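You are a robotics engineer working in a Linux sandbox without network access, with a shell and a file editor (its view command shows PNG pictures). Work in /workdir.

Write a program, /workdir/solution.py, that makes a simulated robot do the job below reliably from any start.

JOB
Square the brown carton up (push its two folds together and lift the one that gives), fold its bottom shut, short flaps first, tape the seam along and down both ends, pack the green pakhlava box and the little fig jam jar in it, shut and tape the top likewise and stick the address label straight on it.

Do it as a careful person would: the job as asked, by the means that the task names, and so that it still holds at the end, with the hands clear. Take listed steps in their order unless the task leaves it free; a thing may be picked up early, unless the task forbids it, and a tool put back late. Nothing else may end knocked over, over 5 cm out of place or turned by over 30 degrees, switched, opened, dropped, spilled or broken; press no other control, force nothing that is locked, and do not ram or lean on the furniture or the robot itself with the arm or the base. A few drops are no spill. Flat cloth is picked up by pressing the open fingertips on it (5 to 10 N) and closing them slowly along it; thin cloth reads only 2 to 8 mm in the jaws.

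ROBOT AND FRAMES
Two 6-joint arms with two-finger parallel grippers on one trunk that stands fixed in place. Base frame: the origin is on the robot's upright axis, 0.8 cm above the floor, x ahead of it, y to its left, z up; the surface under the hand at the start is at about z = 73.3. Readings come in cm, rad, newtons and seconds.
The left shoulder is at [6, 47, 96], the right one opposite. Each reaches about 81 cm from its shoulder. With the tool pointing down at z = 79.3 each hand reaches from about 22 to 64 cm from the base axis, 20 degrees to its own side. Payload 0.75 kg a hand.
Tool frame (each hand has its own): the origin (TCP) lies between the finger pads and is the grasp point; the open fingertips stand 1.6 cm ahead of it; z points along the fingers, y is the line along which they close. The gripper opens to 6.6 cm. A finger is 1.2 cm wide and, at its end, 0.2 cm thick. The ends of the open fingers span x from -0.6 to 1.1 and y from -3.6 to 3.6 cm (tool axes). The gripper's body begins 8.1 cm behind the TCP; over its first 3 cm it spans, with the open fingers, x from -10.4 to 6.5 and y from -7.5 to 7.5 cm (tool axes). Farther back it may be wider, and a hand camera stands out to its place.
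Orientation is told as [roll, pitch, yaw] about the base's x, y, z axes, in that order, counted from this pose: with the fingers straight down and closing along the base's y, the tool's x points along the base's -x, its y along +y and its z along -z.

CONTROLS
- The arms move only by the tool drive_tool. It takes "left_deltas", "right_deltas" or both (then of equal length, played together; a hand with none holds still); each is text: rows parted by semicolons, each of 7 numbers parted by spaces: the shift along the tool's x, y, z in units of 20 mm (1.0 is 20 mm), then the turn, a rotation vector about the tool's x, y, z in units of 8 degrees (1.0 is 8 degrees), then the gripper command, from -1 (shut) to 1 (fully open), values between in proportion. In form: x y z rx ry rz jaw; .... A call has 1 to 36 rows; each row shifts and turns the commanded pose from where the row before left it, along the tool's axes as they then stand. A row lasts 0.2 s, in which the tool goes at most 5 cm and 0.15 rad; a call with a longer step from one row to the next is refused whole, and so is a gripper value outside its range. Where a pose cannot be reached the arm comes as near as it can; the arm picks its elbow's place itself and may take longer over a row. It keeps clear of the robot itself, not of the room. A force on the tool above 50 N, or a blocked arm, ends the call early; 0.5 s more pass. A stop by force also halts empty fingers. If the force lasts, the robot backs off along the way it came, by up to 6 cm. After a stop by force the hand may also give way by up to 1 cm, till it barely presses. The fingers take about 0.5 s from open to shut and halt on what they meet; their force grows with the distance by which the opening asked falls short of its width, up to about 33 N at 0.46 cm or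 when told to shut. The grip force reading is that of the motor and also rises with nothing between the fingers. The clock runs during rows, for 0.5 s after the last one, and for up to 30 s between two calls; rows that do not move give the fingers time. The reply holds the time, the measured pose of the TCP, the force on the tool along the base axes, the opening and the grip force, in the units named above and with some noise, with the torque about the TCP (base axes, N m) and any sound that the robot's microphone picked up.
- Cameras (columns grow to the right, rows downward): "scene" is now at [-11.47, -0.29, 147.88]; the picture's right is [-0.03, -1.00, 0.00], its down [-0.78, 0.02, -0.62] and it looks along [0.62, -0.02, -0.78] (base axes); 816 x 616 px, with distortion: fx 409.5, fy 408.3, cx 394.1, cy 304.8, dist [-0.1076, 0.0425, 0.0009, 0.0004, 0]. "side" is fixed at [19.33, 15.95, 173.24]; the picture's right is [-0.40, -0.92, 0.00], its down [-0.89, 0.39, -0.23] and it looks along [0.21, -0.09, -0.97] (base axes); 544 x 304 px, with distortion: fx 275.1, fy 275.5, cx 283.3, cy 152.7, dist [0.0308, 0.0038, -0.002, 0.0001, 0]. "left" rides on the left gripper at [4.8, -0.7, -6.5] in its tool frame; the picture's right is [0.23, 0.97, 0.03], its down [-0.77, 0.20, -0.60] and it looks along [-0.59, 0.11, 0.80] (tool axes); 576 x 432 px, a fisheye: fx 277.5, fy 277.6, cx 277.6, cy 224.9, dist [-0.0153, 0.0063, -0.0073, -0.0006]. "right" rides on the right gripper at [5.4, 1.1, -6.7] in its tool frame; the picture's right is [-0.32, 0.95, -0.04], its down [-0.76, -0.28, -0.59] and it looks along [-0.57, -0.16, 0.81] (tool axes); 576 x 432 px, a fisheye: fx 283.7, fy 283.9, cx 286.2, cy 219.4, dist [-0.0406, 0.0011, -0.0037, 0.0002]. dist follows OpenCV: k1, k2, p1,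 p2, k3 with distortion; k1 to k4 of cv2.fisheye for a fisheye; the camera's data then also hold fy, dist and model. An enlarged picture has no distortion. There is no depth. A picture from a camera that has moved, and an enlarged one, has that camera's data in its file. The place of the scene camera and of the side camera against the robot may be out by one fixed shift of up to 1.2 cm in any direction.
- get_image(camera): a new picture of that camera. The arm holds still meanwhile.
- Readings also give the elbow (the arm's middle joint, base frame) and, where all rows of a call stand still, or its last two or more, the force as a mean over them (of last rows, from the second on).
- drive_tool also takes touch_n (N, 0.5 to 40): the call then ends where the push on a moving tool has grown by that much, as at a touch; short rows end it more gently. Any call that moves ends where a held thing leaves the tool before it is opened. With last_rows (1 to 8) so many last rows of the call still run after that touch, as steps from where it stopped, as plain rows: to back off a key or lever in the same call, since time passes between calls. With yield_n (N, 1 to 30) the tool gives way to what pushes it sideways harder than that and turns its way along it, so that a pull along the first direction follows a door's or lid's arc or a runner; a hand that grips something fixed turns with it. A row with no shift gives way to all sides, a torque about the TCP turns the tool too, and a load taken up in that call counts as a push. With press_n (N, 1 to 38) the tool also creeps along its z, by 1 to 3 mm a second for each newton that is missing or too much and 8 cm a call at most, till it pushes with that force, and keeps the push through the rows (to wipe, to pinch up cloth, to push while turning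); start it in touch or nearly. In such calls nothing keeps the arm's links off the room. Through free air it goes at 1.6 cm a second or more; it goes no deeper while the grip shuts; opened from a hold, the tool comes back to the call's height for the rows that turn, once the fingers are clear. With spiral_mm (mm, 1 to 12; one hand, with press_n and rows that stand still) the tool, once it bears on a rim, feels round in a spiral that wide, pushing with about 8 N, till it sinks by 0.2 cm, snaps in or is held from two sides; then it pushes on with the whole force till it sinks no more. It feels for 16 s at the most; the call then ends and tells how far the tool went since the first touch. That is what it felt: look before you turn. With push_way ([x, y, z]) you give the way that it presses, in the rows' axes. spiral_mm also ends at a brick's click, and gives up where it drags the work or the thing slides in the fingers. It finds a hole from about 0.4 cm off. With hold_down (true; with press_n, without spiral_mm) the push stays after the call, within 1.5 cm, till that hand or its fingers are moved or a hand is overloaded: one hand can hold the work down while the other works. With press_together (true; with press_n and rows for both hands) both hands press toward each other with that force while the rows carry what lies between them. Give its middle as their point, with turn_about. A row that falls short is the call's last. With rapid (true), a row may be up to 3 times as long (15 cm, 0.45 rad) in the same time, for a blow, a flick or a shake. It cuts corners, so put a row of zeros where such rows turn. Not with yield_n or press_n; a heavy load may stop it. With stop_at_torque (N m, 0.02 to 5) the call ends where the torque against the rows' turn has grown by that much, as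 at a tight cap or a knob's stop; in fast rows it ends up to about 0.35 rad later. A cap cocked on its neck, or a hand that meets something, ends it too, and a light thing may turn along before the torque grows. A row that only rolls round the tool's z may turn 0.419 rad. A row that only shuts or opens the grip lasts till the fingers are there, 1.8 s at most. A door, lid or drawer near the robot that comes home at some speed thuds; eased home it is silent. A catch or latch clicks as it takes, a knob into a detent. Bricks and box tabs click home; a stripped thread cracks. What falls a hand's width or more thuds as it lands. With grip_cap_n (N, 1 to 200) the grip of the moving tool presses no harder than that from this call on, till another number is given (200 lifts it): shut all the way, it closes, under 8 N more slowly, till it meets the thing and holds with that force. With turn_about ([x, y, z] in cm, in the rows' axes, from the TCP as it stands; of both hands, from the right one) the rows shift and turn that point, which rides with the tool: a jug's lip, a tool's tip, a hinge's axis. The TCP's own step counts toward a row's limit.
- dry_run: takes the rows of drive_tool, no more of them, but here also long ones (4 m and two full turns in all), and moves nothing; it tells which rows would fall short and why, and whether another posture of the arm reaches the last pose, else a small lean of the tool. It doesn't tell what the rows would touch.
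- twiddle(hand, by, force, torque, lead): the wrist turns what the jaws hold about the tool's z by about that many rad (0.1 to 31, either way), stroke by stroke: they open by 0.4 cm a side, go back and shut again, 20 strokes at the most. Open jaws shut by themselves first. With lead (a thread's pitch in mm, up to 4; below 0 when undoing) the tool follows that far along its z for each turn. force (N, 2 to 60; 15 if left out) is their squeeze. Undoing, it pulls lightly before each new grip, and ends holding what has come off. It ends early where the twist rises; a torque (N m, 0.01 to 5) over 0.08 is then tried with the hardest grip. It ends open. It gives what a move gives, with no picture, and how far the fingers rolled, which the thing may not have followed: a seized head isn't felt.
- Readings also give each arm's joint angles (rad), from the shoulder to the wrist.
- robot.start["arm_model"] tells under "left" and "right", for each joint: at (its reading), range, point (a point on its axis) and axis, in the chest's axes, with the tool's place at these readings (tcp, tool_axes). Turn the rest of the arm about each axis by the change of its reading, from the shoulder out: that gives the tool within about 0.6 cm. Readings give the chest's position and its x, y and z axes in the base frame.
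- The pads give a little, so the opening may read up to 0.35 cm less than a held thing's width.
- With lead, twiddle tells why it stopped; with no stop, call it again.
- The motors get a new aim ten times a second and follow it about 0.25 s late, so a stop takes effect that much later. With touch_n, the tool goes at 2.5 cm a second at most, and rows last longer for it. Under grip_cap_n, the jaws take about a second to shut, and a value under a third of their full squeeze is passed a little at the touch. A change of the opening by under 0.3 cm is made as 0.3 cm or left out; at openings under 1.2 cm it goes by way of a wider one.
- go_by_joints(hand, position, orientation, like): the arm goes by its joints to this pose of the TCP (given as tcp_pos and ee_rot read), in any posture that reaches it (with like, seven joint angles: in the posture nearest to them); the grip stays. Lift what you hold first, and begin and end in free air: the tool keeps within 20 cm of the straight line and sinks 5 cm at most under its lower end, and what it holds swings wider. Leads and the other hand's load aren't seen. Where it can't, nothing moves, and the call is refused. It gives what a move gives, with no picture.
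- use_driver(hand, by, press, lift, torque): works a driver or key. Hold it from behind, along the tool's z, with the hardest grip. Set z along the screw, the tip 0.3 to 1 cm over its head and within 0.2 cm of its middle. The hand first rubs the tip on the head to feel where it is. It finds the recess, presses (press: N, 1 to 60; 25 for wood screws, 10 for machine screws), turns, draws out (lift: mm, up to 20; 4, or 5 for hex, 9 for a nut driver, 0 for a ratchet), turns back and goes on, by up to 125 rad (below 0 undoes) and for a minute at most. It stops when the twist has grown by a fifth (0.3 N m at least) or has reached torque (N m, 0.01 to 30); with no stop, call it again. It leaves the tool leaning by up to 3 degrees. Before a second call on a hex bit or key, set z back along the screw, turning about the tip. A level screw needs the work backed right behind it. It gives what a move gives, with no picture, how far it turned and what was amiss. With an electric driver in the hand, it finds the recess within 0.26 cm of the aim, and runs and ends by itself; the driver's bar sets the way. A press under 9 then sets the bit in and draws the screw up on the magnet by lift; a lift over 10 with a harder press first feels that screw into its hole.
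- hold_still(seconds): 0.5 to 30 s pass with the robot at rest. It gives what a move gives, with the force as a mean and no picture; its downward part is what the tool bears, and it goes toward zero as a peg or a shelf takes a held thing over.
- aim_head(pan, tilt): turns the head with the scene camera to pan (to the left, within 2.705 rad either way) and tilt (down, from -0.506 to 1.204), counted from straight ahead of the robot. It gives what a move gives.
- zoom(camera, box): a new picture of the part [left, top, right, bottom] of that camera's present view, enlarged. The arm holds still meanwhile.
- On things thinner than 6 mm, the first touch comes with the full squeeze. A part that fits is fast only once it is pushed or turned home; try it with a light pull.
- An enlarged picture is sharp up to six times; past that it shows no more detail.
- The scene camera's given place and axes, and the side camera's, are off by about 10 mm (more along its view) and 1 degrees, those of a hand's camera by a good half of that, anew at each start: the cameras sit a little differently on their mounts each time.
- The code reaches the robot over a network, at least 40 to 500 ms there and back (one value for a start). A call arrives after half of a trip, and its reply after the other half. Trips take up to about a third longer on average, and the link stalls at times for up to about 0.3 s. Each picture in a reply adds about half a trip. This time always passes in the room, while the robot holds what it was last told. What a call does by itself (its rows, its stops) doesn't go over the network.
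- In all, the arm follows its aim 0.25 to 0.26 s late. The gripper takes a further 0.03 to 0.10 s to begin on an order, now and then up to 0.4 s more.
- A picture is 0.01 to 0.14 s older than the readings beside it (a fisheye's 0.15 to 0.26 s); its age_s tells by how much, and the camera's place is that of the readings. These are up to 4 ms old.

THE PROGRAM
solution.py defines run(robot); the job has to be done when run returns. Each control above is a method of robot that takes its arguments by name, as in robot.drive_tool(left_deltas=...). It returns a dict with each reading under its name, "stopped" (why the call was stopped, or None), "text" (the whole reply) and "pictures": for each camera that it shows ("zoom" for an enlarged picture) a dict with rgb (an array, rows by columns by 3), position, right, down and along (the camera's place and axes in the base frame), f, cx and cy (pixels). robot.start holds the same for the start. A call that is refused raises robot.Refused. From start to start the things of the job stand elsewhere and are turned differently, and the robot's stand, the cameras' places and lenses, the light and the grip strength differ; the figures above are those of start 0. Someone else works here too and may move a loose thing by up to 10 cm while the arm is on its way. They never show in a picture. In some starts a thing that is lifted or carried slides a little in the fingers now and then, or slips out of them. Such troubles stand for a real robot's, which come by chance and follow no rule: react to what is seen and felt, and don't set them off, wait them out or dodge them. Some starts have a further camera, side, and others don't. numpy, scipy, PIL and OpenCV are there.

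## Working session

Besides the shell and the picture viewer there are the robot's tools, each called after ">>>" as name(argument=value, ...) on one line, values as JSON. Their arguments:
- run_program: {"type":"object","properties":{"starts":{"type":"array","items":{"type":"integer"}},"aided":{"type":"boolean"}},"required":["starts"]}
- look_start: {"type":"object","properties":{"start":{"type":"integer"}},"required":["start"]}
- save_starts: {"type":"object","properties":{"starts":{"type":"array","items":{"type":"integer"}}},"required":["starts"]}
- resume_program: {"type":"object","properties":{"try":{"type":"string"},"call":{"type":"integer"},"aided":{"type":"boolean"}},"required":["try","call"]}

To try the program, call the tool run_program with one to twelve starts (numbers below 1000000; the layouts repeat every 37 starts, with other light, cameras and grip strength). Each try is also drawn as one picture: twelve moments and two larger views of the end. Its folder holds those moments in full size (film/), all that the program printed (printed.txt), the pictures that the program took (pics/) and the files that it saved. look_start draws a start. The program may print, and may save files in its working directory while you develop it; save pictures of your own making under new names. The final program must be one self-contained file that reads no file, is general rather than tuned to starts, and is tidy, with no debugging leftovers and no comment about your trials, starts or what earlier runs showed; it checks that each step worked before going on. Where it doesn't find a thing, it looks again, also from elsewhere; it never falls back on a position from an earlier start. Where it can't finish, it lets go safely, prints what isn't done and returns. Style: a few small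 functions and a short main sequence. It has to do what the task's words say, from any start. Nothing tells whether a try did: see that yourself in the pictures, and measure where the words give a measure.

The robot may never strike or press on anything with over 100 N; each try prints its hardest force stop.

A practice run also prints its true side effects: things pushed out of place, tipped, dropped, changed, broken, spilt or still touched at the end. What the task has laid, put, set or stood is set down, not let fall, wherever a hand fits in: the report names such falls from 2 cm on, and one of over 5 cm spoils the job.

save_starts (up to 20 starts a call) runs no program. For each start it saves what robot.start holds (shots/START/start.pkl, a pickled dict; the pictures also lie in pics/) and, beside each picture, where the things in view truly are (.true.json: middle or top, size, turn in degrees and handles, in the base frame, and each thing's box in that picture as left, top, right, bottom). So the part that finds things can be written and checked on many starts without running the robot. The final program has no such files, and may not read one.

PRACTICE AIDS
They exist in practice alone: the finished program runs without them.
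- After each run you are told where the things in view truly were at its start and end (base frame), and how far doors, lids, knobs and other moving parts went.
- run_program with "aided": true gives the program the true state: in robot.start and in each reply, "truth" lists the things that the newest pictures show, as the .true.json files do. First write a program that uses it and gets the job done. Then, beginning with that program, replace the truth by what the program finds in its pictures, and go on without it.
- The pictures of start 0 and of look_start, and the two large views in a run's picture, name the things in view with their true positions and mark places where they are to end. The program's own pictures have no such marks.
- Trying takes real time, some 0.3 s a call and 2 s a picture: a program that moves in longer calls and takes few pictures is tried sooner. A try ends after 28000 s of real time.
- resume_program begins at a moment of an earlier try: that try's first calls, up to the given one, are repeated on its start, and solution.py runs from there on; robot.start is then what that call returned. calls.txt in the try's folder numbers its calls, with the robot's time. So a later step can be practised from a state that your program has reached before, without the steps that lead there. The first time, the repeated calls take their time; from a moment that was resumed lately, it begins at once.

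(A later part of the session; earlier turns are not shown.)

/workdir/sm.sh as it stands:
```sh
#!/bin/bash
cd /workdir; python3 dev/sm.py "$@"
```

>>> run_program(starts=[57,59,61,62,76,78,81,52,54,56], aided=true)

```text
start 57: the program ran to its end; ended at 1012 s after 399 calls; force stops 0; side effects: none; picture: runs/114_start57/film.png
truly, at the start (base frame, cm): brown carton middle [41.3, -11.3, 73.7], turned -73.0 degrees; green pakhlava box middle [35.5, 32.9, 75.2], turned -4.0 degrees; brown carton inside top [37.0, -12.6, 81.4], turned -73.0 degrees; little fig jam jar middle [39.5, 18.9, 76.1], turned -81.0 degrees; address label middle [55.5, 20.2, 81.0], turned -71.0 degrees; brown carton left bottom flap middle [32.1, -10.5, 74.3], turned to 0.0 degrees (shut 90.0, open 0.0); brown carton front bottom flap middle [32.8, -14.0, 73.7], turned to 0.0 degrees (shut 90.0, open 0.0); brown carton left wall middle [40.2, -7.9, 74.3], turned to 2.0 degrees (shut 90.0, open 0.0); brown carton back bottom flap middle [37.3, -28.3, 74.6], turned to 0.0 degrees (shut 90.0, open 0.0); label feeder middle [57.9, 21.1, 77.3], turned -71.0 degrees; brown carton back wall middle [45.8, -25.6, 74.6], turned to 178.0 degrees (shut 90.0, open 0.0); brown carton left top flap middle [48.3, -5.4, 74.3], turned to 0.0 degrees (shut 90.0, open 0.0); brown carton front top flap middle [49.8, -8.6, 73.7], turned to 0.0 degrees (shut 90.0, open 0.0); brown carton back top flap middle [54.3, -22.9, 74.6], turned to 0.0 degrees (shut 90.0, open 0.0); red tape gun middle [42.7, -44.4, 76.4], turned 14.0 degrees
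truly, at the end (base frame, cm): brown carton middle [48.8, -10.5, 78.8], turned -57.0 degrees; green pakhlava box middle [40.7, -12.2, 75.8], turned -57.0 degrees; brown carton inside top [42.3, -14.6, 74.3], turned -57.0 degrees; little fig jam jar middle [46.1, -20.8, 76.8], turned -94.0 degrees; address label middle [44.8, -14.9, 84.0], turned -148.0 degrees; brown carton right top flap middle [46.3, -20.9, 83.4], turned to 90.0 degrees (shut 90.0, open 0.0); red tape gun middle [42.8, -43.8, 76.4], turned 15.0 degrees; brown carton back top flap middle [39.0, -16.7, 83.8], turned to 90.2 degrees (shut 90.0, open 0.0); brown carton right wall middle [48.3, -24.1, 78.8], turned to 89.8 degrees (shut 90.0, open 0.0); brown carton back wall middle [35.8, -18.8, 78.8], turned to 90.1 degrees (shut 90.0, open 0.0); brown carton front top flap middle [45.5, -12.6, 83.8], turned to 90.3 degrees (shut 90.0, open 0.0); label feeder middle [57.9, 21.1, 77.3], turned -71.0 degrees; brown carton left top flap middle [38.3, -8.4, 83.4], turned to 90.0 degrees (shut 90.0, open 0.0); brown carton back bottom flap middle [39.0, -16.7, 73.7], turned to 90.0 degrees (shut 90.0, open 0.0); brown carton front bottom flap middle [45.5, -12.6, 73.7], turned to 90.0 degrees (shut 90.0, open 0.0); brown carton left wall middle [36.3, -5.2, 78.8], turned to 89.8 degrees (shut 90.0, open 0.0)
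truly, parts that move: brown carton left bottom flap turns from 90 (shut) to 0 (open) degrees: 0 at the start, 0 to 117.9 on the way, 89.7 at the end; brown carton front bottom flap turns from 90 (shut) to 0 (open) degrees: 0 at the start, -1 to 90.3 on the way, 90 at the end; brown carton left wall turns from 90 (shut) to 0 (open) degrees: 2 at the start, 2 to 135 on the way, 89.8 at the end; brown carton back bottom flap turns from 90 (shut) to 0 (open) degrees: 0 at the start, -0.2 to 90.3 on the way, 90 at the end; brown carton back wall turns from 90 (shut) to 0 (open) degrees: 178 at the start, 45 to 178 on the way, 90.1 at the end; brown carton left top flap turns from 90 (shut) to 0 (open) degrees: 0 at the start, 0 to 116.3 on the way, 90 at the end; brown carton front top flap turns from 90 (shut) to 0 (open) degrees: 0 at the start, -42.3 to 90.3 on the way, 90.3 at the end; brown carton back top flap turns from 90 (shut) to 0 (open) degrees: 0 at the start, -32.8 to 90.3 on the way, 90.2 at the end

start 59: the program ran to its end; ended at 983 s after 403 calls; force stops 0; side effects: none; picture: runs/114_start59/film.png
truly, at the start (base frame, cm): brown carton middle [37.3, 1.8, 74.3], turned -82.0 degrees; green pakhlava box middle [32.4, 34.6, 75.9], turned -5.0 degrees; brown carton inside top [32.8, 1.1, 82.0], turned -82.0 degrees; little fig jam jar middle [36.2, 23.2, 76.8], turned -109.0 degrees; address label middle [51.3, 27.8, 81.7], turned -69.0 degrees; brown carton left bottom flap middle [28.3, 4.0, 75.0], turned to 0.0 degrees (shut 90.0, open 0.0); brown carton front bottom flap middle [28.5, 0.5, 74.3], turned to 0.0 degrees (shut 90.0, open 0.0); brown carton left wall middle [36.8, 5.2, 75.0], turned to 2.0 degrees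 (shut 90.0, open 0.0); brown carton back bottom flap middle [30.6, -14.3, 75.3], turned to 0.0 degrees (shut 90.0, open 0.0); brown carton back wall middle [39.4, -13.1, 75.3], turned to 178.0 degrees (shut 90.0, open 0.0); brown carton left top flap middle [45.2, 6.5, 75.0], turned to 0.0 degrees (shut 90.0, open 0.0); brown carton front top flap middle [46.0, 3.0, 74.3], turned to 0.0 degrees (shut 90.0, open 0.0); brown carton back top flap middle [48.2, -11.8, 75.3], turned to 0.0 degrees (shut 90.0, open 0.0); label feeder middle [53.8, 28.7, 77.9], turned -69.0 degrees
truly, at the end (base frame, cm): brown carton middle [49.3, -8.3, 79.4], turned -54.0 degrees; green pakhlava box middle [41.2, -10.1, 76.5], turned -53.0 degrees; brown carton inside top [43.1, -12.8, 75.0], turned -54.0 degrees; little fig jam jar middle [47.7, -19.1, 77.5], turned -117.0 degrees; address label middle [45.4, -11.9, 84.7], turned -145.0 degrees; brown carton right top flap middle [47.4, -18.7, 84.1], turned to 90.0 degrees (shut 90.0, open 0.0); red tape gun middle [49.5, -39.5, 77.1], turned 76.0 degrees; label feeder middle [53.8, 28.7, 77.9], turned -69.0 degrees; brown carton back top flap middle [39.9, -15.0, 84.5], turned to 90.2 degrees (shut 90.0, open 0.0); brown carton right wall middle [49.6, -21.8, 79.4], turned to 90.6 degrees (shut 90.0, open 0.0); brown carton back wall middle [36.8, -17.2, 79.4], turned to 89.4 degrees (shut 90.0, open 0.0); brown carton front top flap middle [46.2, -10.6, 84.5], turned to 90.3 degrees (shut 90.0, open 0.0); brown carton left top flap middle [38.6, -6.8, 84.1], turned to 90.0 degrees (shut 90.0, open 0.0); brown carton back bottom flap middle [39.9, -15.0, 74.3], turned to 90.0 degrees (shut 90.0, open 0.0); brown carton front bottom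 flap middle [46.2, -10.6, 74.3], turned to 90.0 degrees (shut 90.0, open 0.0); brown carton left wall middle [36.4, -3.7, 79.4], turned to 90.6 degrees (shut 90.0, open 0.0)
truly, parts that move: brown carton left bottom flap turns from 90 (shut) to 0 (open) degrees: 0 at the start, 0 to 116.4 on the way, 89.7 at the end; brown carton front bottom flap turns from 90 (shut) to 0 (open) degrees: 0 at the start, -1.4 to 90.3 on the way, 90 at the end; brown carton left wall turns from 90 (shut) to 0 (open) degrees: 2 at the start, 2 to 135 on the way, 90.6 at the end; brown carton back bottom flap turns from 90 (shut) to 0 (open) degrees: 0 at the start, -1.3 to 90.3 on the way, 90 at the end; brown carton back wall turns from 90 (shut) to 0 (open) degrees: 178 at the start, 45 to 178 on the way, 89.4 at the end; brown carton left top flap turns from 90 (shut) to 0 (open) degrees: 0 at the start, 0 to 115.2 on the way, 90 at the end; brown carton front top flap turns from 90 (shut) to 0 (open) degrees: 0 at the start, -39.2 to 90.3 on the way, 90.3 at the end; brown carton back top flap turns from 90 (shut) to 0 (open) degrees: 0 at the start, -32.2 to 90.3 on the way, 90.2 at the end

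start 61: the program ran to its end; ended at 1041 s after 387 calls; force stops 0; side effects: none; picture: runs/114_start61/film.png
truly, at the start (base frame, cm): brown carton middle [38.6, -3.4, 74.5], turned -85.0 degrees; green pakhlava box middle [34.1, 32.9, 76.0], turned -3.0 degrees; brown carton inside top [34.2, -3.8, 82.2], turned -85.0 degrees; little fig jam jar middle [34.9, 19.4, 76.7], turned -89.0 degrees; address label middle [47.2, 26.4, 81.8], turned -88.0 degrees; brown carton left bottom flap middle [29.9, -0.6, 75.1], turned to 0.0 degrees (shut 90.0, open 0.0); brown carton left wall middle [38.3, 0.1, 75.1], turned to 2.0 degrees (shut 90.0, open 0.0); brown carton front bottom flap middle [29.8, -4.2, 74.5], turned to 0.0 degrees (shut 90.0, open 0.0); brown carton back wall middle [39.9, -18.4, 75.4], turned to 178.0 degrees (shut 90.0, open 0.0); brown carton back bottom flap middle [31.1, -19.1, 75.4], turned to 0.0 degrees (shut 90.0, open 0.0); brown carton left top flap middle [46.8, 0.8, 75.1], turned to 0.0 degrees (shut 90.0, open 0.0); brown carton front top flap middle [47.5, -2.7, 74.5], turned to 0.0 degrees (shut 90.0, open 0.0); brown carton back top flap middle [48.8, -17.6, 75.4], turned to 0.0 degrees (shut 90.0, open 0.0); label feeder middle [49.8, 26.5, 78.1], turned -88.0 degrees; carton leaflet middle [75.5, -9.6, 87.6], turned -104.0 degrees
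truly, at the end (base frame, cm): brown carton middle [50.3, -7.9, 79.5], turned -56.0 degrees; green pakhlava box middle [42.3, -9.3, 76.7], turned -56.0 degrees; brown carton inside top [43.9, -12.2, 75.1], turned -56.0 degrees; little fig jam jar middle [48.1, -17.8, 77.4], turned -101.0 degrees; address label middle [46.9, -11.3, 84.8], turned -146.0 degrees; label feeder middle [49.8, 26.5, 78.1], turned -88.0 degrees; brown carton right top flap middle [48.1, -18.4, 84.2], turned to 90.0 degrees (shut 90.0, open 0.0); red tape gun middle [48.8, -44.9, 77.2], turned -19.0 degrees; brown carton back top flap middle [40.7, -14.4, 84.6], turned to 90.2 degrees (shut 90.0, open 0.0); brown carton right wall middle [50.2, -21.5, 79.6], turned to 89.9 degrees (shut 90.0, open 0.0); brown carton back wall middle [37.6, -16.6, 79.6], turned to 90.1 degrees (shut 90.0, open 0.0); brown carton front top flap middle [47.1, -10.1, 84.6], turned to 90.3 degrees (shut 90.0, open 0.0); brown carton left top flap middle [39.8, -6.1, 84.2], turned to 90.0 degrees (shut 90.0, open 0.0); brown carton back bottom flap middle [40.7, -14.4, 74.5], turned to 90.0 degrees (shut 90.0, open 0.0); brown carton front bottom flap middle [47.1, -10.1, 74.5], turned to 90.0 degrees (shut 90.0, open 0.0); brown carton left wall middle [37.7, -3.0, 79.6], turned to 89.9 degrees (shut 90.0, open 0.0)
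truly, parts that move: brown carton left bottom flap turns from 90 (shut) to 0 (open) degrees: 0 at the start, 0 to 115.3 on the way, 89.7 at the end; brown carton left wall turns from 90 (shut) to 0 (open) degrees: 2 at the start, 2 to 135 on the way, 89.9 at the end; brown carton front bottom flap turns from 90 (shut) to 0 (open) degrees: 0 at the start, 0 to 90.3 on the way, 90 at the end; brown carton back wall turns from 90 (shut) to 0 (open) degrees: 178 at the start, 45 to 178 on the way, 90.1 at the end; brown carton back bottom flap turns from 90 (shut) to 0 (open) degrees: 0 at the start, -0.7 to 90.3 on the way, 90 at the end; brown carton left top flap turns from 90 (shut) to 0 (open) degrees: 0 at the start, 0 to 115.4 on the way, 90 at the end; brown carton front top flap turns from 90 (shut) to 0 (open) degrees: 0 at the start, -41 to 90.3 on the way, 90.3 at the end; brown carton back top flap turns from 90 (shut) to 0 (open) degrees: 0 at the start, -34.9 to 90.3 on the way, 90.2 at the end

start 62: the program ran to its end; ended at 1043 s after 418 calls; force stops 0; side effects: none; picture: runs/114_start62/film.png
truly, at the start (base frame, cm): green pakhlava box middle [42.9, 28.8, 76.2], turned -14.0 degrees; brown carton inside top [43.9, -3.2, 82.3], turned -98.0 degrees; little fig jam jar middle [35.3, 15.6, 77.0], turned -102.0 degrees; address label middle [56.6, 22.7, 81.9], turned -87.0 degrees; brown carton front bottom flap middle [39.5, -2.6, 74.6], turned to 0.0 degrees (shut 90.0, open 0.0); brown carton left bottom flap middle [40.4, 0.9, 75.3], turned to 0.0 degrees (shut 90.0, open 0.0); brown carton back bottom flap middle [37.5, -17.4, 75.5], turned to 0.0 degrees (shut 90.0, open 0.0); brown carton right bottom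 flap middle [37.4, -20.9, 74.9], turned to -0.0 degrees (shut 90.0, open 0.0); brown carton left wall middle [48.8, -0.3, 75.3], turned to 2.0 degrees (shut 90.0, open 0.0); brown carton back wall middle [46.3, -18.6, 75.5], turned to 178.0 degrees (shut 90.0, open 0.0); brown carton front top flap middle [57.1, -5.0, 74.6], turned to 0.0 degrees (shut 90.0, open 0.0); brown carton left top flap middle [57.2, -1.5, 75.3], turned to 0.0 degrees (shut 90.0, open 0.0); brown carton back top flap middle [55.1, -19.8, 75.5], turned to 0.0 degrees (shut 90.0, open 0.0); label feeder middle [59.2, 22.9, 78.2], turned -87.0 degrees
truly, at the end (base frame, cm): brown carton middle [47.3, -8.2, 79.7], turned -50.0 degrees; green pakhlava box middle [39.5, -10.5, 76.8], turned -50.0 degrees; brown carton inside top [41.5, -13.1, 75.2], turned -50.0 degrees; little fig jam jar middle [46.0, -18.3, 77.7], turned -107.0 degrees; address label middle [43.2, -12.1, 84.9], turned -140.0 degrees; brown carton right top flap middle [46.2, -18.7, 84.3], turned to 90.0 degrees (shut 90.0, open 0.0); brown carton back top flap middle [38.4, -15.5, 84.7], turned to 90.2 degrees (shut 90.0, open 0.0); brown carton right wall middle [48.6, -21.6, 79.7], turned to 90.5 degrees (shut 90.0, open 0.0); brown carton back wall middle [35.5, -18.0, 79.7], turned to 89.5 degrees (shut 90.0, open 0.0); red tape gun middle [54.0, -51.3, 77.3], turned 42.0 degrees; label feeder middle [59.2, 22.9, 78.2], turned -87.0 degrees; brown carton front top flap middle [44.4, -10.6, 84.7], turned to 90.3 degrees (shut 90.0, open 0.0); brown carton left top flap middle [36.6, -7.5, 84.3], turned to 90.0 degrees (shut 90.0, open 0.0); brown carton back bottom flap middle [38.4, -15.5, 74.6], turned to 90.0 degrees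 (shut 90.0, open 0.0); brown carton front bottom flap middle [44.4, -10.6, 74.6], turned to 90.0 degrees (shut 90.0, open 0.0); brown carton left wall middle [34.2, -4.5, 79.7], turned to 90.5 degrees (shut 90.0, open 0.0)
truly, parts that move: brown carton front bottom flap turns from 90 (shut) to 0 (open) degrees: 0 at the start, -2.8 to 90.3 on the way, 90 at the end; brown carton left bottom flap turns from 90 (shut) to 0 (open) degrees: 0 at the start, 0 to 113.7 on the way, 89.7 at the end; brown carton back bottom flap turns from 90 (shut) to 0 (open) degrees: 0 at the start, -2.5 to 90.3 on the way, 90 at the end; brown carton right bottom flap turns from 90 (shut) to 0 (open) degrees: -0 at the start, -0 to 112.1 on the way, 89.7 at the end; brown carton left wall turns from 90 (shut) to 0 (open) degrees: 2 at the start, 2 to 135 on the way, 90.5 at the end; brown carton back wall turns from 90 (shut) to 0 (open) degrees: 178 at the start, 45 to 178 on the way, 89.5 at the end; brown carton front top flap turns from 90 (shut) to 0 (open) degrees: 0 at the start, -36.9 to 90.3 on the way, 90.3 at the end; brown carton left top flap turns from 90 (shut) to 0 (open) degrees: 0 at the start, 0 to 113.9 on the way, 90 at the end

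start 76: the program ran to its end; ended at 1561 s after 562 calls; force stops 0; side effects: none; picture: runs/114_start76/film.png
truly, at the start (base frame, cm): brown carton middle [42.3, -3.1, 74.9], turned -74.0 degrees; green pakhlava box middle [35.8, 37.5, 76.3], turned -2.0 degrees; brown carton inside top [38.0, -4.4, 82.6], turned -74.0 degrees; little fig jam jar middle [34.1, 23.0, 77.2], turned -85.0 degrees; address label middle [51.8, 31.6, 82.3], turned -87.0 degrees; brown carton left bottom flap middle [33.1, -2.1, 75.6], turned to 0.0 degrees (shut 90.0, open 0.0); brown carton front bottom flap middle [33.7, -5.6, 74.9], turned to 0.0 degrees (shut 90.0, open 0.0); brown carton left wall middle [41.3, 0.3, 75.6], turned to 2.0 degrees (shut 90.0, open 0.0); brown carton back bottom flap middle [38.0, -20.0, 75.8], turned to 0.0 degrees (shut 90.0, open 0.0); brown carton back wall middle [46.5, -17.5, 75.8], turned to 178.0 degrees (shut 90.0, open 0.0); brown carton left top flap middle [49.4, 2.7, 75.6], turned to 0.0 degrees (shut 90.0, open 0.0); brown carton front top flap middle [50.8, -0.6, 74.9], turned to 0.0 degrees (shut 90.0, open 0.0); brown carton back top flap middle [55.0, -15.0, 75.8], turned to 0.0 degrees (shut 90.0, open 0.0); label feeder middle [54.4, 31.7, 78.5], turned -87.0 degrees; red tape gun middle [50.8, -37.1, 77.6], turned -1.0 degrees
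truly, at the end (base frame, cm): brown carton middle [44.5, -3.9, 80.0], turned -52.0 degrees; green pakhlava box middle [36.8, -6.0, 77.0], turned -52.0 degrees; brown carton inside top [38.5, -8.6, 75.5], turned -52.0 degrees; little fig jam jar middle [43.1, -14.1, 77.9], turned -93.0 degrees; address label middle [41.3, -7.4, 85.2], turned -140.0 degrees; red tape gun middle [51.0, -36.9, 77.6], turned 0.0 degrees; label feeder middle [54.4, 31.7, 78.5], turned -87.0 degrees; brown carton right top flap middle [43.0, -14.4, 84.7], turned to 90.0 degrees (shut 90.0, open 0.0); brown carton right wall middle [45.3, -17.4, 80.0], turned to 90.3 degrees (shut 90.0, open 0.0); brown carton back top flap middle [35.4, -11.0, 85.0], turned to 90.3 degrees (shut 90.0, open 0.0); brown carton back wall middle [32.4, -13.3, 80.0], turned to 89.7 degrees (shut 90.0, open 0.0); brown carton front top flap middle [41.5, -6.3, 85.0], turned to 90.3 degrees (shut 90.0, open 0.0); brown carton left top flap middle [33.8, -2.8, 84.7], turned to 90.0 degrees (shut 90.0, open 0.0); brown carton left wall middle [31.5, 0.2, 80.0], turned to 90.3 degrees (shut 90.0, open 0.0); brown carton back bottom flap middle [35.4, -11.0, 74.9], turned to 90.0 degrees (shut 90.0, open 0.0)
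truly, parts that move: brown carton left bottom flap turns from 90 (shut) to 0 (open) degrees: 0 at the start, 0 to 118.1 on the way, 89.7 at the end; brown carton front bottom flap turns from 90 (shut) to 0 (open) degrees: 0 at the start, -0.1 to 90.3 on the way, 90 at the end; brown carton left wall turns from 90 (shut) to 0 (open) degrees: 2 at the start, 2 to 135 on the way, 90.3 at the end; brown carton back bottom flap turns from 90 (shut) to 0 (open) degrees: 0 at the start, -0.5 to 90.3 on the way, 90 at the end; brown carton back wall turns from 90 (shut) to 0 (open) degrees: 178 at the start, 45 to 178 on the way, 89.7 at the end; brown carton left top flap turns from 90 (shut) to 0 (open) degrees: 0 at the start, 0 to 117.5 on the way, 90 at the end; brown carton front top flap turns from 90 (shut) to 0 (open) degrees: 0 at the start, -42.7 to 90.3 on the way, 90.3 at the end; brown carton back top flap turns from 90 (shut) to 0 (open) degrees: 0 at the start, -34.4 to 90.3 on the way, 90.3 at the end

start 78: the program ran to its end; ended at 1082 s after 400 calls; force stops 0; side effects: none; picture: runs/114_start78/film.png
truly, at the start (base frame, cm): brown carton middle [44.1, -4.7, 73.7], turned -77.0 degrees; green pakhlava box middle [38.1, 22.9, 75.2], turned 15.0 degrees; brown carton inside top [39.7, -5.7, 81.3], turned -77.0 degrees; little fig jam jar middle [43.4, 16.3, 75.9], turned -79.0 degrees; address label middle [53.4, 21.8, 81.0], turned -97.0 degrees; brown carton left bottom flap middle [35.0, -3.1, 74.3], turned to 0.0 degrees (shut 90.0, open 0.0); brown carton front bottom flap middle [35.4, -6.7, 73.7], turned to 0.0 degrees (shut 90.0, open 0.0); brown carton left wall middle [43.3, -1.3, 74.3], turned to 2.0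 degrees (shut 90.0, open 0.0); brown carton back bottom flap middle [38.7, -21.3, 74.6], turned to 0.0 degrees (shut 90.0, open 0.0); label feeder middle [56.0, 21.5, 77.2], turned -97.0 degrees; brown carton left top flap middle [51.6, 0.5, 74.3], turned to 0.0 degrees (shut 90.0, open 0.0); brown carton back wall middle [47.3, -19.4, 74.6], turned to 178.0 degrees (shut 90.0, open 0.0); brown carton front top flap middle [52.8, -2.8, 73.7], turned to 0.0 degrees (shut 90.0, open 0.0); brown carton back top flap middle [56.0, -17.4, 74.6], turned to 0.0 degrees (shut 90.0, open 0.0)
truly, at the end (base frame, cm): brown carton middle [49.7, -7.9, 78.7], turned -57.0 degrees; green pakhlava box middle [41.1, -8.9, 75.9], turned -57.0 degrees; brown carton inside top [43.2, -12.1, 74.3], turned -57.0 degrees; little fig jam jar middle [46.7, -17.9, 76.6], turned 12.0 degrees; address label middle [45.4, -11.5, 84.0], turned -148.0 degrees; brown carton right top flap middle [47.2, -18.3, 83.4], turned to 90.0 degrees (shut 90.0, open 0.0); brown carton back top flap middle [40.0, -14.2, 83.8], turned to 90.2 degrees (shut 90.0, open 0.0); brown carton right wall middle [49.2, -21.5, 78.7], turned to 89.7 degrees (shut 90.0, open 0.0); label feeder middle [56.0, 21.5, 77.2], turned -97.0 degrees; red tape gun middle [56.0, -45.9, 76.4], turned 25.0 degrees; brown carton back wall middle [36.8, -16.3, 78.7], turned to 90.3 degrees (shut 90.0, open 0.0); brown carton front top flap middle [46.4, -10.0, 83.8], turned to 90.3 degrees (shut 90.0, open 0.0); brown carton left top flap middle [39.2, -5.9, 83.4], turned to 90.0 degrees (shut 90.0, open 0.0); brown carton back bottom flap middle [40.0, -14.2, 73.7], turned to 90.0 degrees (shut 90.0, open 0.0); brown carton front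 bottom flap middle [46.4, -10.0, 73.7], turned to 90.0 degrees (shut 90.0, open 0.0); brown carton left wall middle [37.1, -2.7, 78.7], turned to 89.7 degrees (shut 90.0, open 0.0)
truly, parts that move: brown carton left bottom flap turns from 90 (shut) to 0 (open) degrees: 0 at the start, 0 to 116 on the way, 89.7 at the end; brown carton front bottom flap turns from 90 (shut) to 0 (open) degrees: 0 at the start, -1.5 to 90.3 on the way, 90 at the end; brown carton left wall turns from 90 (shut) to 0 (open) degrees: 2 at the start, 2 to 135 on the way, 89.7 at the end; brown carton back bottom flap turns from 90 (shut) to 0 (open) degrees: 0 at the start, -0.9 to 90.3 on the way, 90 at the end; brown carton left top flap turns from 90 (shut) to 0 (open) degrees: 0 at the start, 0 to 116.8 on the way, 90 at the end; brown carton back wall turns from 90 (shut) to 0 (open) degrees: 178 at the start, 45 to 178 on the way, 90.3 at the end; brown carton front top flap turns from 90 (shut) to 0 (open) degrees: 0 at the start, -37.3 to 90.3 on the way, 90.3 at the end; brown carton back top flap turns from 90 (shut) to 0 (open) degrees: 0 at the start, -33.5 to 90.3 on the way, 90.2 at the end

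start 81: the program ran to its end; ended at 1032 s after 411 calls; force stops 0; side effects: none; picture: runs/114_start81/film.png
truly, at the start (base frame, cm): brown carton middle [40.5, -2.8, 73.3], turned -82.0 degrees; green pakhlava box middle [43.0, 35.0, 74.8], turned -2.0 degrees; brown carton inside top [36.1, -3.4, 81.0], turned -82.0 degrees; little fig jam jar middle [39.4, 21.6, 75.8], turned -87.0 degrees; address label middle [59.7, 35.5, 80.6], turned -117.0 degrees; brown carton left bottom flap middle [31.6, -0.4, 74.0], turned to 0.0 degrees (shut 90.0, open 0.0); brown carton front bottom flap middle [31.7, -3.9, 73.3], turned to 0.0 degrees (shut 90.0, open 0.0); brown carton left wall middle [40.0, 0.7, 74.0], turned to 2.0 degrees (shut 90.0, open 0.0); brown carton back bottom flap middle [33.7, -18.8, 74.2], turned to 0.0 degrees (shut 90.0, open 0.0); brown carton back wall middle [42.5, -17.6, 74.2], turned to 178.0 degrees (shut 90.0, open 0.0); brown carton left top flap middle [48.5, 1.9, 74.0], turned to 0.0 degrees (shut 90.0, open 0.0); brown carton front top flap middle [49.3, -1.6, 73.3], turned to 0.0 degrees (shut 90.0, open 0.0); brown carton back top flap middle [51.3, -16.4, 74.2], turned to 0.0 degrees (shut 90.0, open 0.0); label feeder middle [62.0, 34.3, 76.9], turned -117.0 degrees
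truly, at the end (base frame, cm): brown carton middle [50.4, -7.8, 78.4], turned -54.0 degrees; green pakhlava box middle [42.5, -9.4, 75.5], turned -55.0 degrees; brown carton inside top [44.2, -12.3, 73.9], turned -54.0 degrees; little fig jam jar middle [48.5, -17.8, 76.5], turned -99.0 degrees; address label middle [46.9, -11.4, 83.7], turned -144.0 degrees; brown carton right top flap middle [48.5, -18.3, 83.0], turned to 90.0 degrees (shut 90.0, open 0.0); brown carton back top flap middle [41.1, -14.6, 83.4], turned to 90.2 degrees (shut 90.0, open 0.0); red tape gun middle [55.2, -42.6, 76.0], turned 50.0 degrees; brown carton right wall middle [50.8, -21.4, 78.4], turned to 89.9 degrees (shut 90.0, open 0.0); brown carton back wall middle [38.0, -16.8, 78.4], turned to 90.1 degrees (shut 90.0, open 0.0); label feeder middle [62.0, 34.3, 76.9], turned -116.0 degrees; brown carton front top flap middle [47.3, -10.0, 83.4], turned to 90.3 degrees (shut 90.0, open 0.0); brown carton left top flap middle [39.9, -6.3, 83.0], turned to 90.0 degrees (shut 90.0, open 0.0); brown carton back bottom flap middle [41.1, -14.6, 73.3], turned to 90.0 degrees (shut 90.0, open 0.0); brown carton front bottom flap middle [47.3, -10.0, 73.3], turned to 90.0 degrees (shut 90.0, open 0.0); brown carton left wall middle [37.6, -3.3, 78.4], turned to 89.9 degrees (shut 90.0, open 0.0)
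truly, parts that move: brown carton left bottom flap turns from 90 (shut) to 0 (open) degrees: 0 at the start, 0 to 113.7 on the way, 89.7 at the end; brown carton front bottom flap turns from 90 (shut) to 0 (open) degrees: 0 at the start, 0 to 90.3 on the way, 90 at the end; brown carton left wall turns from 90 (shut) to 0 (open) degrees: 2 at the start, 2 to 135 on the way, 89.9 at the end; brown carton back bottom flap turns from 90 (shut) to 0 (open) degrees: 0 at the start, 0 to 90.3 on the way, 90 at the end; brown carton back wall turns from 90 (shut) to 0 (open) degrees: 178 at the start, 45 to 178 on the way, 90.1 at the end; brown carton left top flap turns from 90 (shut) to 0 (open) degrees: 0 at the start, 0 to 118 on the way, 90 at the end; brown carton front top flap turns from 90 (shut) to 0 (open) degrees: 0 at the start, -36.5 to 90.3 on the way, 90.3 at the end; brown carton back top flap turns from 90 (shut) to 0 (open) degrees: 0 at the start, -35.2 to 90.3 on the way, 90.2 at the end

start 52: the program ran to its end; ended at 1042 s after 405 calls; force stops 0; side effects: none; picture: runs/114_start52/film.png
truly, at the start (base frame, cm): brown carton middle [44.9, -9.4, 73.5], turned -78.0 degrees; green pakhlava box middle [34.9, 31.1, 75.1], turned 1.0 degrees; brown carton inside top [40.5, -10.4, 81.2], turned -78.0 degrees; little fig jam jar middle [40.9, 22.6, 75.8], turned -119.0 degrees; address label middle [51.7, 26.5, 80.9], turned -94.0 degrees; label feeder middle [54.3, 26.3, 77.1], turned -94.0 degrees; brown carton left bottom flap middle [35.8, -7.8, 74.2], turned to 0.0 degrees (shut 90.0, open 0.0); brown carton front bottom flap middle [36.2, -11.3, 73.5], turned to 0.0 degrees (shut 90.0, open 0.0); brown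 carton left wall middle [44.1, -6.0, 74.2], turned to 2.0 degrees (shut 90.0, open 0.0); brown carton back bottom flap middle [39.4, -26.0, 74.5], turned to 0.0 degrees (shut 90.0, open 0.0); brown carton back wall middle [48.1, -24.1, 74.5], turned to 178.0 degrees (shut 90.0, open 0.0); brown carton left top flap middle [52.4, -4.2, 74.2], turned to 0.0 degrees (shut 90.0, open 0.0); brown carton front top flap middle [53.5, -7.5, 73.5], turned to 0.0 degrees (shut 90.0, open 0.0); brown carton back top flap middle [56.7, -22.2, 74.5], turned to 0.0 degrees (shut 90.0, open 0.0)
truly, at the end (base frame, cm): brown carton middle [50.4, -8.3, 78.6], turned -57.0 degrees; green pakhlava box middle [42.4, -9.6, 75.8], turned -57.0 degrees; brown carton inside top [43.9, -12.5, 74.1], turned -57.0 degrees; little fig jam jar middle [47.9, -18.3, 76.5], turned -147.0 degrees; address label middle [46.2, -11.9, 83.9], turned -147.0 degrees; brown carton right top flap middle [47.9, -18.7, 83.3], turned to 90.0 degrees (shut 90.0, open 0.0); label feeder middle [54.3, 26.3, 77.1], turned -94.0 degrees; brown carton back top flap middle [40.7, -14.6, 83.7], turned to 90.2 degrees (shut 90.0, open 0.0); red tape gun middle [53.4, -43.7, 76.3], turned 48.0 degrees; brown carton right wall middle [50.0, -21.9, 78.6], turned to 90.0 degrees (shut 90.0, open 0.0); brown carton back wall middle [37.4, -16.7, 78.6], turned to 90.0 degrees (shut 90.0, open 0.0); brown carton front top flap middle [47.2, -10.4, 83.7], turned to 90.3 degrees (shut 90.0, open 0.0); brown carton left top flap middle [39.9, -6.3, 83.3], turned to 90.0 degrees (shut 90.0, open 0.0); brown carton back bottom flap middle [40.7, -14.6, 73.5], turned to 90.0 degrees (shut 90.0, open 0.0); brown carton front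 bottom flap middle [47.2, -10.4, 73.5], turned to 90.0 degrees (shut 90.0, open 0.0); brown carton left wall middle [37.8, -3.1, 78.6], turned to 90.0 degrees (shut 90.0, open 0.0)
truly, parts that move: brown carton left bottom flap turns from 90 (shut) to 0 (open) degrees: 0 at the start, 0 to 113.7 on the way, 89.7 at the end; brown carton front bottom flap turns from 90 (shut) to 0 (open) degrees: 0 at the start, 0 to 90.3 on the way, 90 at the end; brown carton left wall turns from 90 (shut) to 0 (open) degrees: 2 at the start, 2 to 135 on the way, 90 at the end; brown carton back bottom flap turns from 90 (shut) to 0 (open) degrees: 0 at the start, -0.3 to 90.3 on the way, 90 at the end; brown carton back wall turns from 90 (shut) to 0 (open) degrees: 178 at the start, 45 to 178 on the way, 90 at the end; brown carton left top flap turns from 90 (shut) to 0 (open) degrees: 0 at the start, 0 to 118.1 on the way, 90 at the end; brown carton front top flap turns from 90 (shut) to 0 (open) degrees: 0 at the start, -40.6 to 90.3 on the way, 90.3 at the end; brown carton back top flap turns from 90 (shut) to 0 (open) degrees: 0 at the start, -32.3 to 90.3 on the way, 90.2 at the end

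start 54: the program ran to its end; ended at 985 s after 397 calls; force stops 0; side effects: none; picture: runs/114_start54/film.png
truly, at the start (base frame, cm): brown carton middle [39.0, -4.5, 74.1], turned -88.0 degrees; green pakhlava box middle [32.2, 34.6, 75.5], turned -3.0 degrees; brown carton inside top [34.5, -4.6, 81.7], turned -88.0 degrees; little fig jam jar middle [34.0, 21.6, 76.3], turned -75.0 degrees; address label middle [49.1, 27.2, 81.4], turned -91.0 degrees; label feeder middle [51.7, 27.2, 77.6], turned -91.0 degrees; brown carton left wall middle [38.9, -1.0, 74.7], turned to 2.0 degrees (shut 90.0, open 0.0); brown carton left bottom flap middle [30.4, -1.3, 74.7], turned to 0.0 degrees (shut 90.0, open 0.0); brown carton front bottom flap middle [30.1, -4.8, 74.1], turned to 0.0 degrees (shut 90.0, open 0.0); brown carton left top flap middle [47.4, -0.6, 74.7], turned to 0.0 degrees (shut 90.0, open 0.0); brown carton front top flap middle [47.9, -4.1, 74.1], turned to 0.0 degrees (shut 90.0, open 0.0); brown carton back wall middle [39.6, -19.5, 75.0], turned to 178.0 degrees (shut 90.0, open 0.0); brown carton back bottom flap middle [30.7, -19.8, 75.0], turned to 0.0 degrees (shut 90.0, open 0.0); brown carton back top flap middle [48.4, -19.1, 75.0], turned to 0.0 degrees (shut 90.0, open 0.0); carton leaflet middle [72.7, -6.1, 87.2], turned -91.0 degrees; red tape gun middle [44.7, -41.1, 76.8], turned -36.0 degrees
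truly, at the end (base frame, cm): brown carton middle [46.1, -6.9, 79.1], turned -54.0 degrees; green pakhlava box middle [38.1, -8.5, 76.2], turned -54.0 degrees; brown carton inside top [39.9, -11.4, 74.7], turned -54.0 degrees; little fig jam jar middle [44.0, -16.8, 77.0], turned -85.0 degrees; address label middle [42.4, -10.1, 84.4], turned -142.0 degrees; red tape gun middle [44.8, -41.1, 76.8], turned -35.0 degrees; label feeder middle [51.6, 27.2, 77.6], turned -91.0 degrees; brown carton right top flap middle [44.2, -17.4, 83.8], turned to 90.0 degrees (shut 90.0, open 0.0); brown carton right wall middle [46.4, -20.5, 79.1], turned to 89.8 degrees (shut 90.0, open 0.0); brown carton back top flap middle [36.7, -13.7, 84.2], turned to 90.2 degrees (shut 90.0, open 0.0); brown carton back wall middle [33.6, -15.9, 79.1], turned to 90.2 degrees (shut 90.0, open 0.0); brown carton front top flap middle [43.0, -9.1, 84.2], turned to 90.3 degrees (shut 90.0, open 0.0); brown carton left top flap middle [35.6, -5.4, 83.8], turned to 90.0 degrees (shut 90.0, open 0.0); brown carton back bottom flap middle [36.7, -13.7, 74.1], turned to 90.0 degrees (shut 90.0, open 0.0); brown carton left wall middle [33.3, -2.3, 79.1], turned to 89.8 degrees (shut 90.0, open 0.0); brown carton front bottom flap middle [43.0, -9.1, 74.1], turned to 90.0 degrees (shut 90.0, open 0.0)
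truly, parts that move: brown carton left wall turns from 90 (shut) to 0 (open) degrees: 2 at the start, 2 to 135 on the way, 89.8 at the end; brown carton left bottom flap turns from 90 (shut) to 0 (open) degrees: 0 at the start, 0 to 112.3 on the way, 89.7 at the end; brown carton front bottom flap turns from 90 (shut) to 0 (open) degrees: 0 at the start, -0.6 to 90.3 on the way, 90 at the end; brown carton left top flap turns from 90 (shut) to 0 (open) degrees: 0 at the start, 0 to 115.2 on the way, 90 at the end; brown carton front top flap turns from 90 (shut) to 0 (open) degrees: 0 at the start, -43.5 to 90.3 on the way, 90.3 at the end; brown carton back wall turns from 90 (shut) to 0 (open) degrees: 178 at the start, 45 to 178 on the way, 90.2 at the end; brown carton back bottom flap turns from 90 (shut) to 0 (open) degrees: 0 at the start, -0.9 to 90.3 on the way, 90 at the end; brown carton back top flap turns from 90 (shut) to 0 (open) degrees: 0 at the start, -31.8 to 90.3 on the way, 90.2 at the end

start 56: the program ran to its end; ended at 1108 s after 411 calls; force stops 0; side effects: none; picture: runs/114_start56/film.png
truly, at the start (base frame, cm): brown carton middle [35.8, -1.9, 73.4], turned -77.0 degrees; green pakhlava box middle [32.8, 35.6, 74.9], turned -9.0 degrees; brown carton inside top [31.4, -2.9, 81.1], turned -77.0 degrees; little fig jam jar middle [37.6, 24.9, 75.8], turned -67.0 degrees; address label middle [49.4, 33.5, 80.7], turned -84.0 degrees; label feeder middle [51.9, 33.7, 77.0], turned -84.0 degrees; brown carton left bottom flap middle [26.7, -0.4, 74.1], turned to 0.0 degrees (shut 90.0, open 0.0); brown carton left wall middle [35.0, 1.5, 74.1], turned to 2.0 degrees (shut 90.0, open 0.0); brown carton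 front bottom flap middle [27.1, -3.9, 73.4], turned to 0.0 degrees (shut 90.0, open 0.0); brown carton left top flap middle [43.3, 3.5, 74.1], turned to 0.0 degrees (shut 90.0, open 0.0); brown carton front top flap middle [44.4, 0.1, 73.4], turned to 0.0 degrees (shut 90.0, open 0.0); brown carton back bottom flap middle [30.5, -18.5, 74.3], turned to 0.0 degrees (shut 90.0, open 0.0); brown carton back wall middle [39.2, -16.5, 74.3], turned to 178.0 degrees (shut 90.0, open 0.0); brown carton back top flap middle [47.8, -14.5, 74.3], turned to 0.0 degrees (shut 90.0, open 0.0)
truly, at the end (base frame, cm): brown carton middle [49.6, -7.5, 78.5], turned -56.0 degrees; green pakhlava box middle [41.3, -8.5, 75.6], turned -57.0 degrees; brown carton inside top [43.2, -11.8, 74.0], turned -56.0 degrees; little fig jam jar middle [47.1, -17.3, 76.5], turned -155.0 degrees; address label middle [45.2, -10.6, 83.7], turned -146.0 degrees; red tape gun middle [45.5, -36.1, 76.1], turned -3.0 degrees; brown carton right top flap middle [47.2, -17.9, 83.1], turned to 90.0 degrees (shut 90.0, open 0.0); label feeder middle [51.9, 33.7, 77.0], turned -84.0 degrees; brown carton back top flap middle [39.9, -13.9, 83.5], turned to 90.2 degrees (shut 90.0, open 0.0); brown carton right wall middle [49.3, -21.1, 78.5], turned to 89.9 degrees (shut 90.0, open 0.0); brown carton back wall middle [36.7, -16.0, 78.5], turned to 90.1 degrees (shut 90.0, open 0.0); brown carton front top flap middle [46.4, -9.6, 83.5], turned to 90.3 degrees (shut 90.0, open 0.0); brown carton left top flap middle [39.1, -5.6, 83.1], turned to 90.0 degrees (shut 90.0, open 0.0); brown carton back bottom flap middle [39.9, -13.9, 73.4], turned to 90.0 degrees (shut 90.0, open 0.0); brown carton left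 wall middle [37.0, -2.4, 78.5], turned to 89.9 degrees (shut 90.0, open 0.0); brown carton front bottom flap middle [46.4, -9.6, 73.4], turned to 90.0 degrees (shut 90.0, open 0.0)
truly, parts that move: brown carton left bottom flap turns from 90 (shut) to 0 (open) degrees: 0 at the start, 0 to 113.6 on the way, 89.7 at the end; brown carton left wall turns from 90 (shut) to 0 (open) degrees: 2 at the start, 2 to 135 on the way, 89.9 at the end; brown carton front bottom flap turns from 90 (shut) to 0 (open) degrees: 0 at the start, -0.1 to 90.3 on the way, 90 at the end; brown carton left top flap turns from 90 (shut) to 0 (open) degrees: 0 at the start, 0 to 114.9 on the way, 90 at the end; brown carton front top flap turns from 90 (shut) to 0 (open) degrees: 0 at the start, -36.4 to 90.3 on the way, 90.3 at the end; brown carton back bottom flap turns from 90 (shut) to 0 (open) degrees: 0 at the start, -0.3 to 90.3 on the way, 90 at the end; brown carton back wall turns from 90 (shut) to 0 (open) degrees: 178 at the start, 45 to 178 on the way, 90.1 at the end; brown carton back top flap turns from 90 (shut) to 0 (open) degrees: 0 at the start, -33 to 90.3 on the way, 90.2 at the end
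```

```bash
cd /workdir && ./sm.sh 114
```

```text
== 114_start52 work 43.0,-14.0/-59 pack 35.8,-2.0/-59 edge 26.3,-5.0/-0 table 73.19 | q b1.71 j1.64 l1.21 g1.12 c1.02 tape 0.18 err b0.6 j0.7 l1.0 g1.4 c4.8
   views t1@111 carton s 0.23; t3@226 carton s 0.62
   moved t2@216 carton -1.1,-4.3/1
    LABEL 0.3,0.6,-1.0 0.96; press: DONE 404 t=1039
== 114_start54 work 40.0,-12.0/-56 pack 34.4,-3.7/-56 edge 22.0,-5.0/0 table 73.90 | q b1.64 j1.48 l1.54 g1.15 c0.95 tape 0.24 err b0.5 j0.7 l1.0 g0.9 c4.8
   views room@65 gun s 0.6; room@76 gun s 0.77; t1@113 carton s 0.59; btape@172 gun s 0.72; btape@199 gun s 0.8; t3@223 carton s 0.52; ttape@339 gun s 0.78; ttape@366 gun s 0.63
   moved t2@213 carton -0.6,-4.2/1
    LABEL -0.2,0.3,0.9 0.98; press: DONE 396 t=983
== 114_start56 work 43.0,-14.0/-59 pack 35.8,-2.0/-59 edge 22.8,-5.0/1 table 73.08 | q b1.23 j1.45 l1.45 g1.08 c0.77 tape 0.19 err b1.1 j1.3 l1.8 g1.6 c5.5
   views t1@109 carton s 0.29; t3@219 carton s 0.59
   moved t2@209 carton -1.1,-4.5/-1; box@243 box 3.3,5.2/3; back@283 carton 8.7,0.0/2
    back: RETRY a pose was out of reach; LABEL 0.2,0.1,-0.1 0.93; press: DONE 410 t=1104
== 114_start57 work 43.0,-14.0/-59 pack 35.8,-2.0/-59 edge 23.0,-5.0/-3 table 73.49 | q b1.66 j1.4 l1.48 g1.19 c1.0 tape 0.21 err b1.2 j1.2 l1.6 g1.5 c5.2
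   views t1@109 carton s 0.55; t3@223 carton s 0.53
   moved bnear@151 carton -2.7,-1.9/-13; t2@213 carton -0.7,-4.8/1
    LABEL 0.6,1.3,-1.7 0.96; press: DONE 398 t=1010
== 114_start59 work 43.0,-14.0/-59 pack 35.8,-2.0/-59 edge 24.1,-5.0/2 table 74.19 | q b1.71 j1.37 l1.43 g1.07 c1.04 tape 0.15 err b0.8 j0.6 l0.7 g0.9 c5.2
   views t1@107 carton s 0.55; t3@218 carton s 0.58; jar@257 jar s 0.18; jar@258 jar l 1.37
   moved t2@208 carton -0.9,-4.6/-1
    lay: RETRY it found no way there; nothing moved; LABEL 0.1,0.3,-2.3 0.79; press: DONE 401 t=981
== 114_start61 work 43.0,-14.0/-59 pack 35.8,-2.0/-59 edge 25.9,-5.0/5 table 74.16 | q b1.65 j1.65 l1.51 g0.87 c0.75 tape 0.22 err b0.8 j0.6 l0.5 g0.6 c5.5
   views t3@209 carton s 0.68
   moved t1@94 carton 1.5,4.9/1; t2@199 carton -0.9,-4.2/0
    LABEL -0.4,0.7,-0.6 0.99; press: DONE 386 t=1037
== 114_start62 work 41.5,-14.0/-56 pack 34.8,-4.1/-56 edge 29.1,-5.0/1 table 74.51 | q b1.69 j1.42 l1.42 g0.95 c0.92 tape 0.21 err b0.6 j0.4 l0.4 g0.5 c4.9
   views t1@95 carton s 0.59; t3@207 carton s 0.63; ttape@358 gun s 0.85
   moved t2@197 carton -1.3,-4.6/-2
    no tape at -8; ttape: RETRY the tape does not cover the seam; LABEL 0.5,0.4,-0.4 0.99; press: DONE 417 t=1041
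== 114_start76 work 38.5,-10.0/-53 pack 33.7,-3.6/-53 edge 26.4,-5.0/3 table 74.74 | q b1.66 j1.51 l1.41 g1.17 c1.02 tape 0.21 err b1.1 j0.9 l1.0 g0.9 c4.8
   views t1@106 carton s 0.48; t3@219 carton s 0.6; ttape@376 gun s 0.76; ttape@417 gun s 0.77; ttape@458 gun s 0.75; ttape@504 gun s 0.78
   moved t2@209 carton -1.2,-4.5/-1
    no tape at -8; ttape: RETRY the tape does not cover the seam; no tape at -8; ttape: RETRY the tape does not cover the seam; no tape at -8; ttape: RETRY the tape does not cover the seam; no tape at -8; ttape: RETRY the tape does not cover the seam; LABEL -0.4,0.6,1.1 0.95; press: DONE 561 t=1558
== 114_start78 work 43.0,-14.0/-59 pack 35.8,-2.0/-59 edge 28.9,-5.0/3 table 73.34 | q b1.65 j1.66 l1.58 g1.12 c0.75 tape 0.19 err b0.5 j0.6 l1.0 g1.2 c5.2
   views t1@109 carton s 0.66
   moved t2@213 carton -1.3,-4.6/-0; t3@223 carton 1.1,5.0/3
    LABEL 0.4,0.6,-1.0 1.00; press: DONE 399 t=1079
== 114_start81 work 43.0,-14.0/-59 pack 35.8,-2.0/-59 edge 28.7,-5.0/0 table 73.12 | q b1.65 j1.45 l1.34 g1.11 c0.78 tape 0.2 err b1.3 j1.4 l2.2 g2.1 c5.5
   views t1@110 carton s 0.27; btape@196 gun s 0.63
   moved btape@196 gun -0.2,-3.6/13; btape@197 gun -0.3,-3.5/14; t2@226 carton -1.2,-4.5/-2; t3@236 carton 1.3,5.2/1
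    btape: RETRY stopped in row 7 (right hand): the held thing left the tool; LABEL -0.2,0.7,-0.8 0.99; press: DONE 410 t=1029
```

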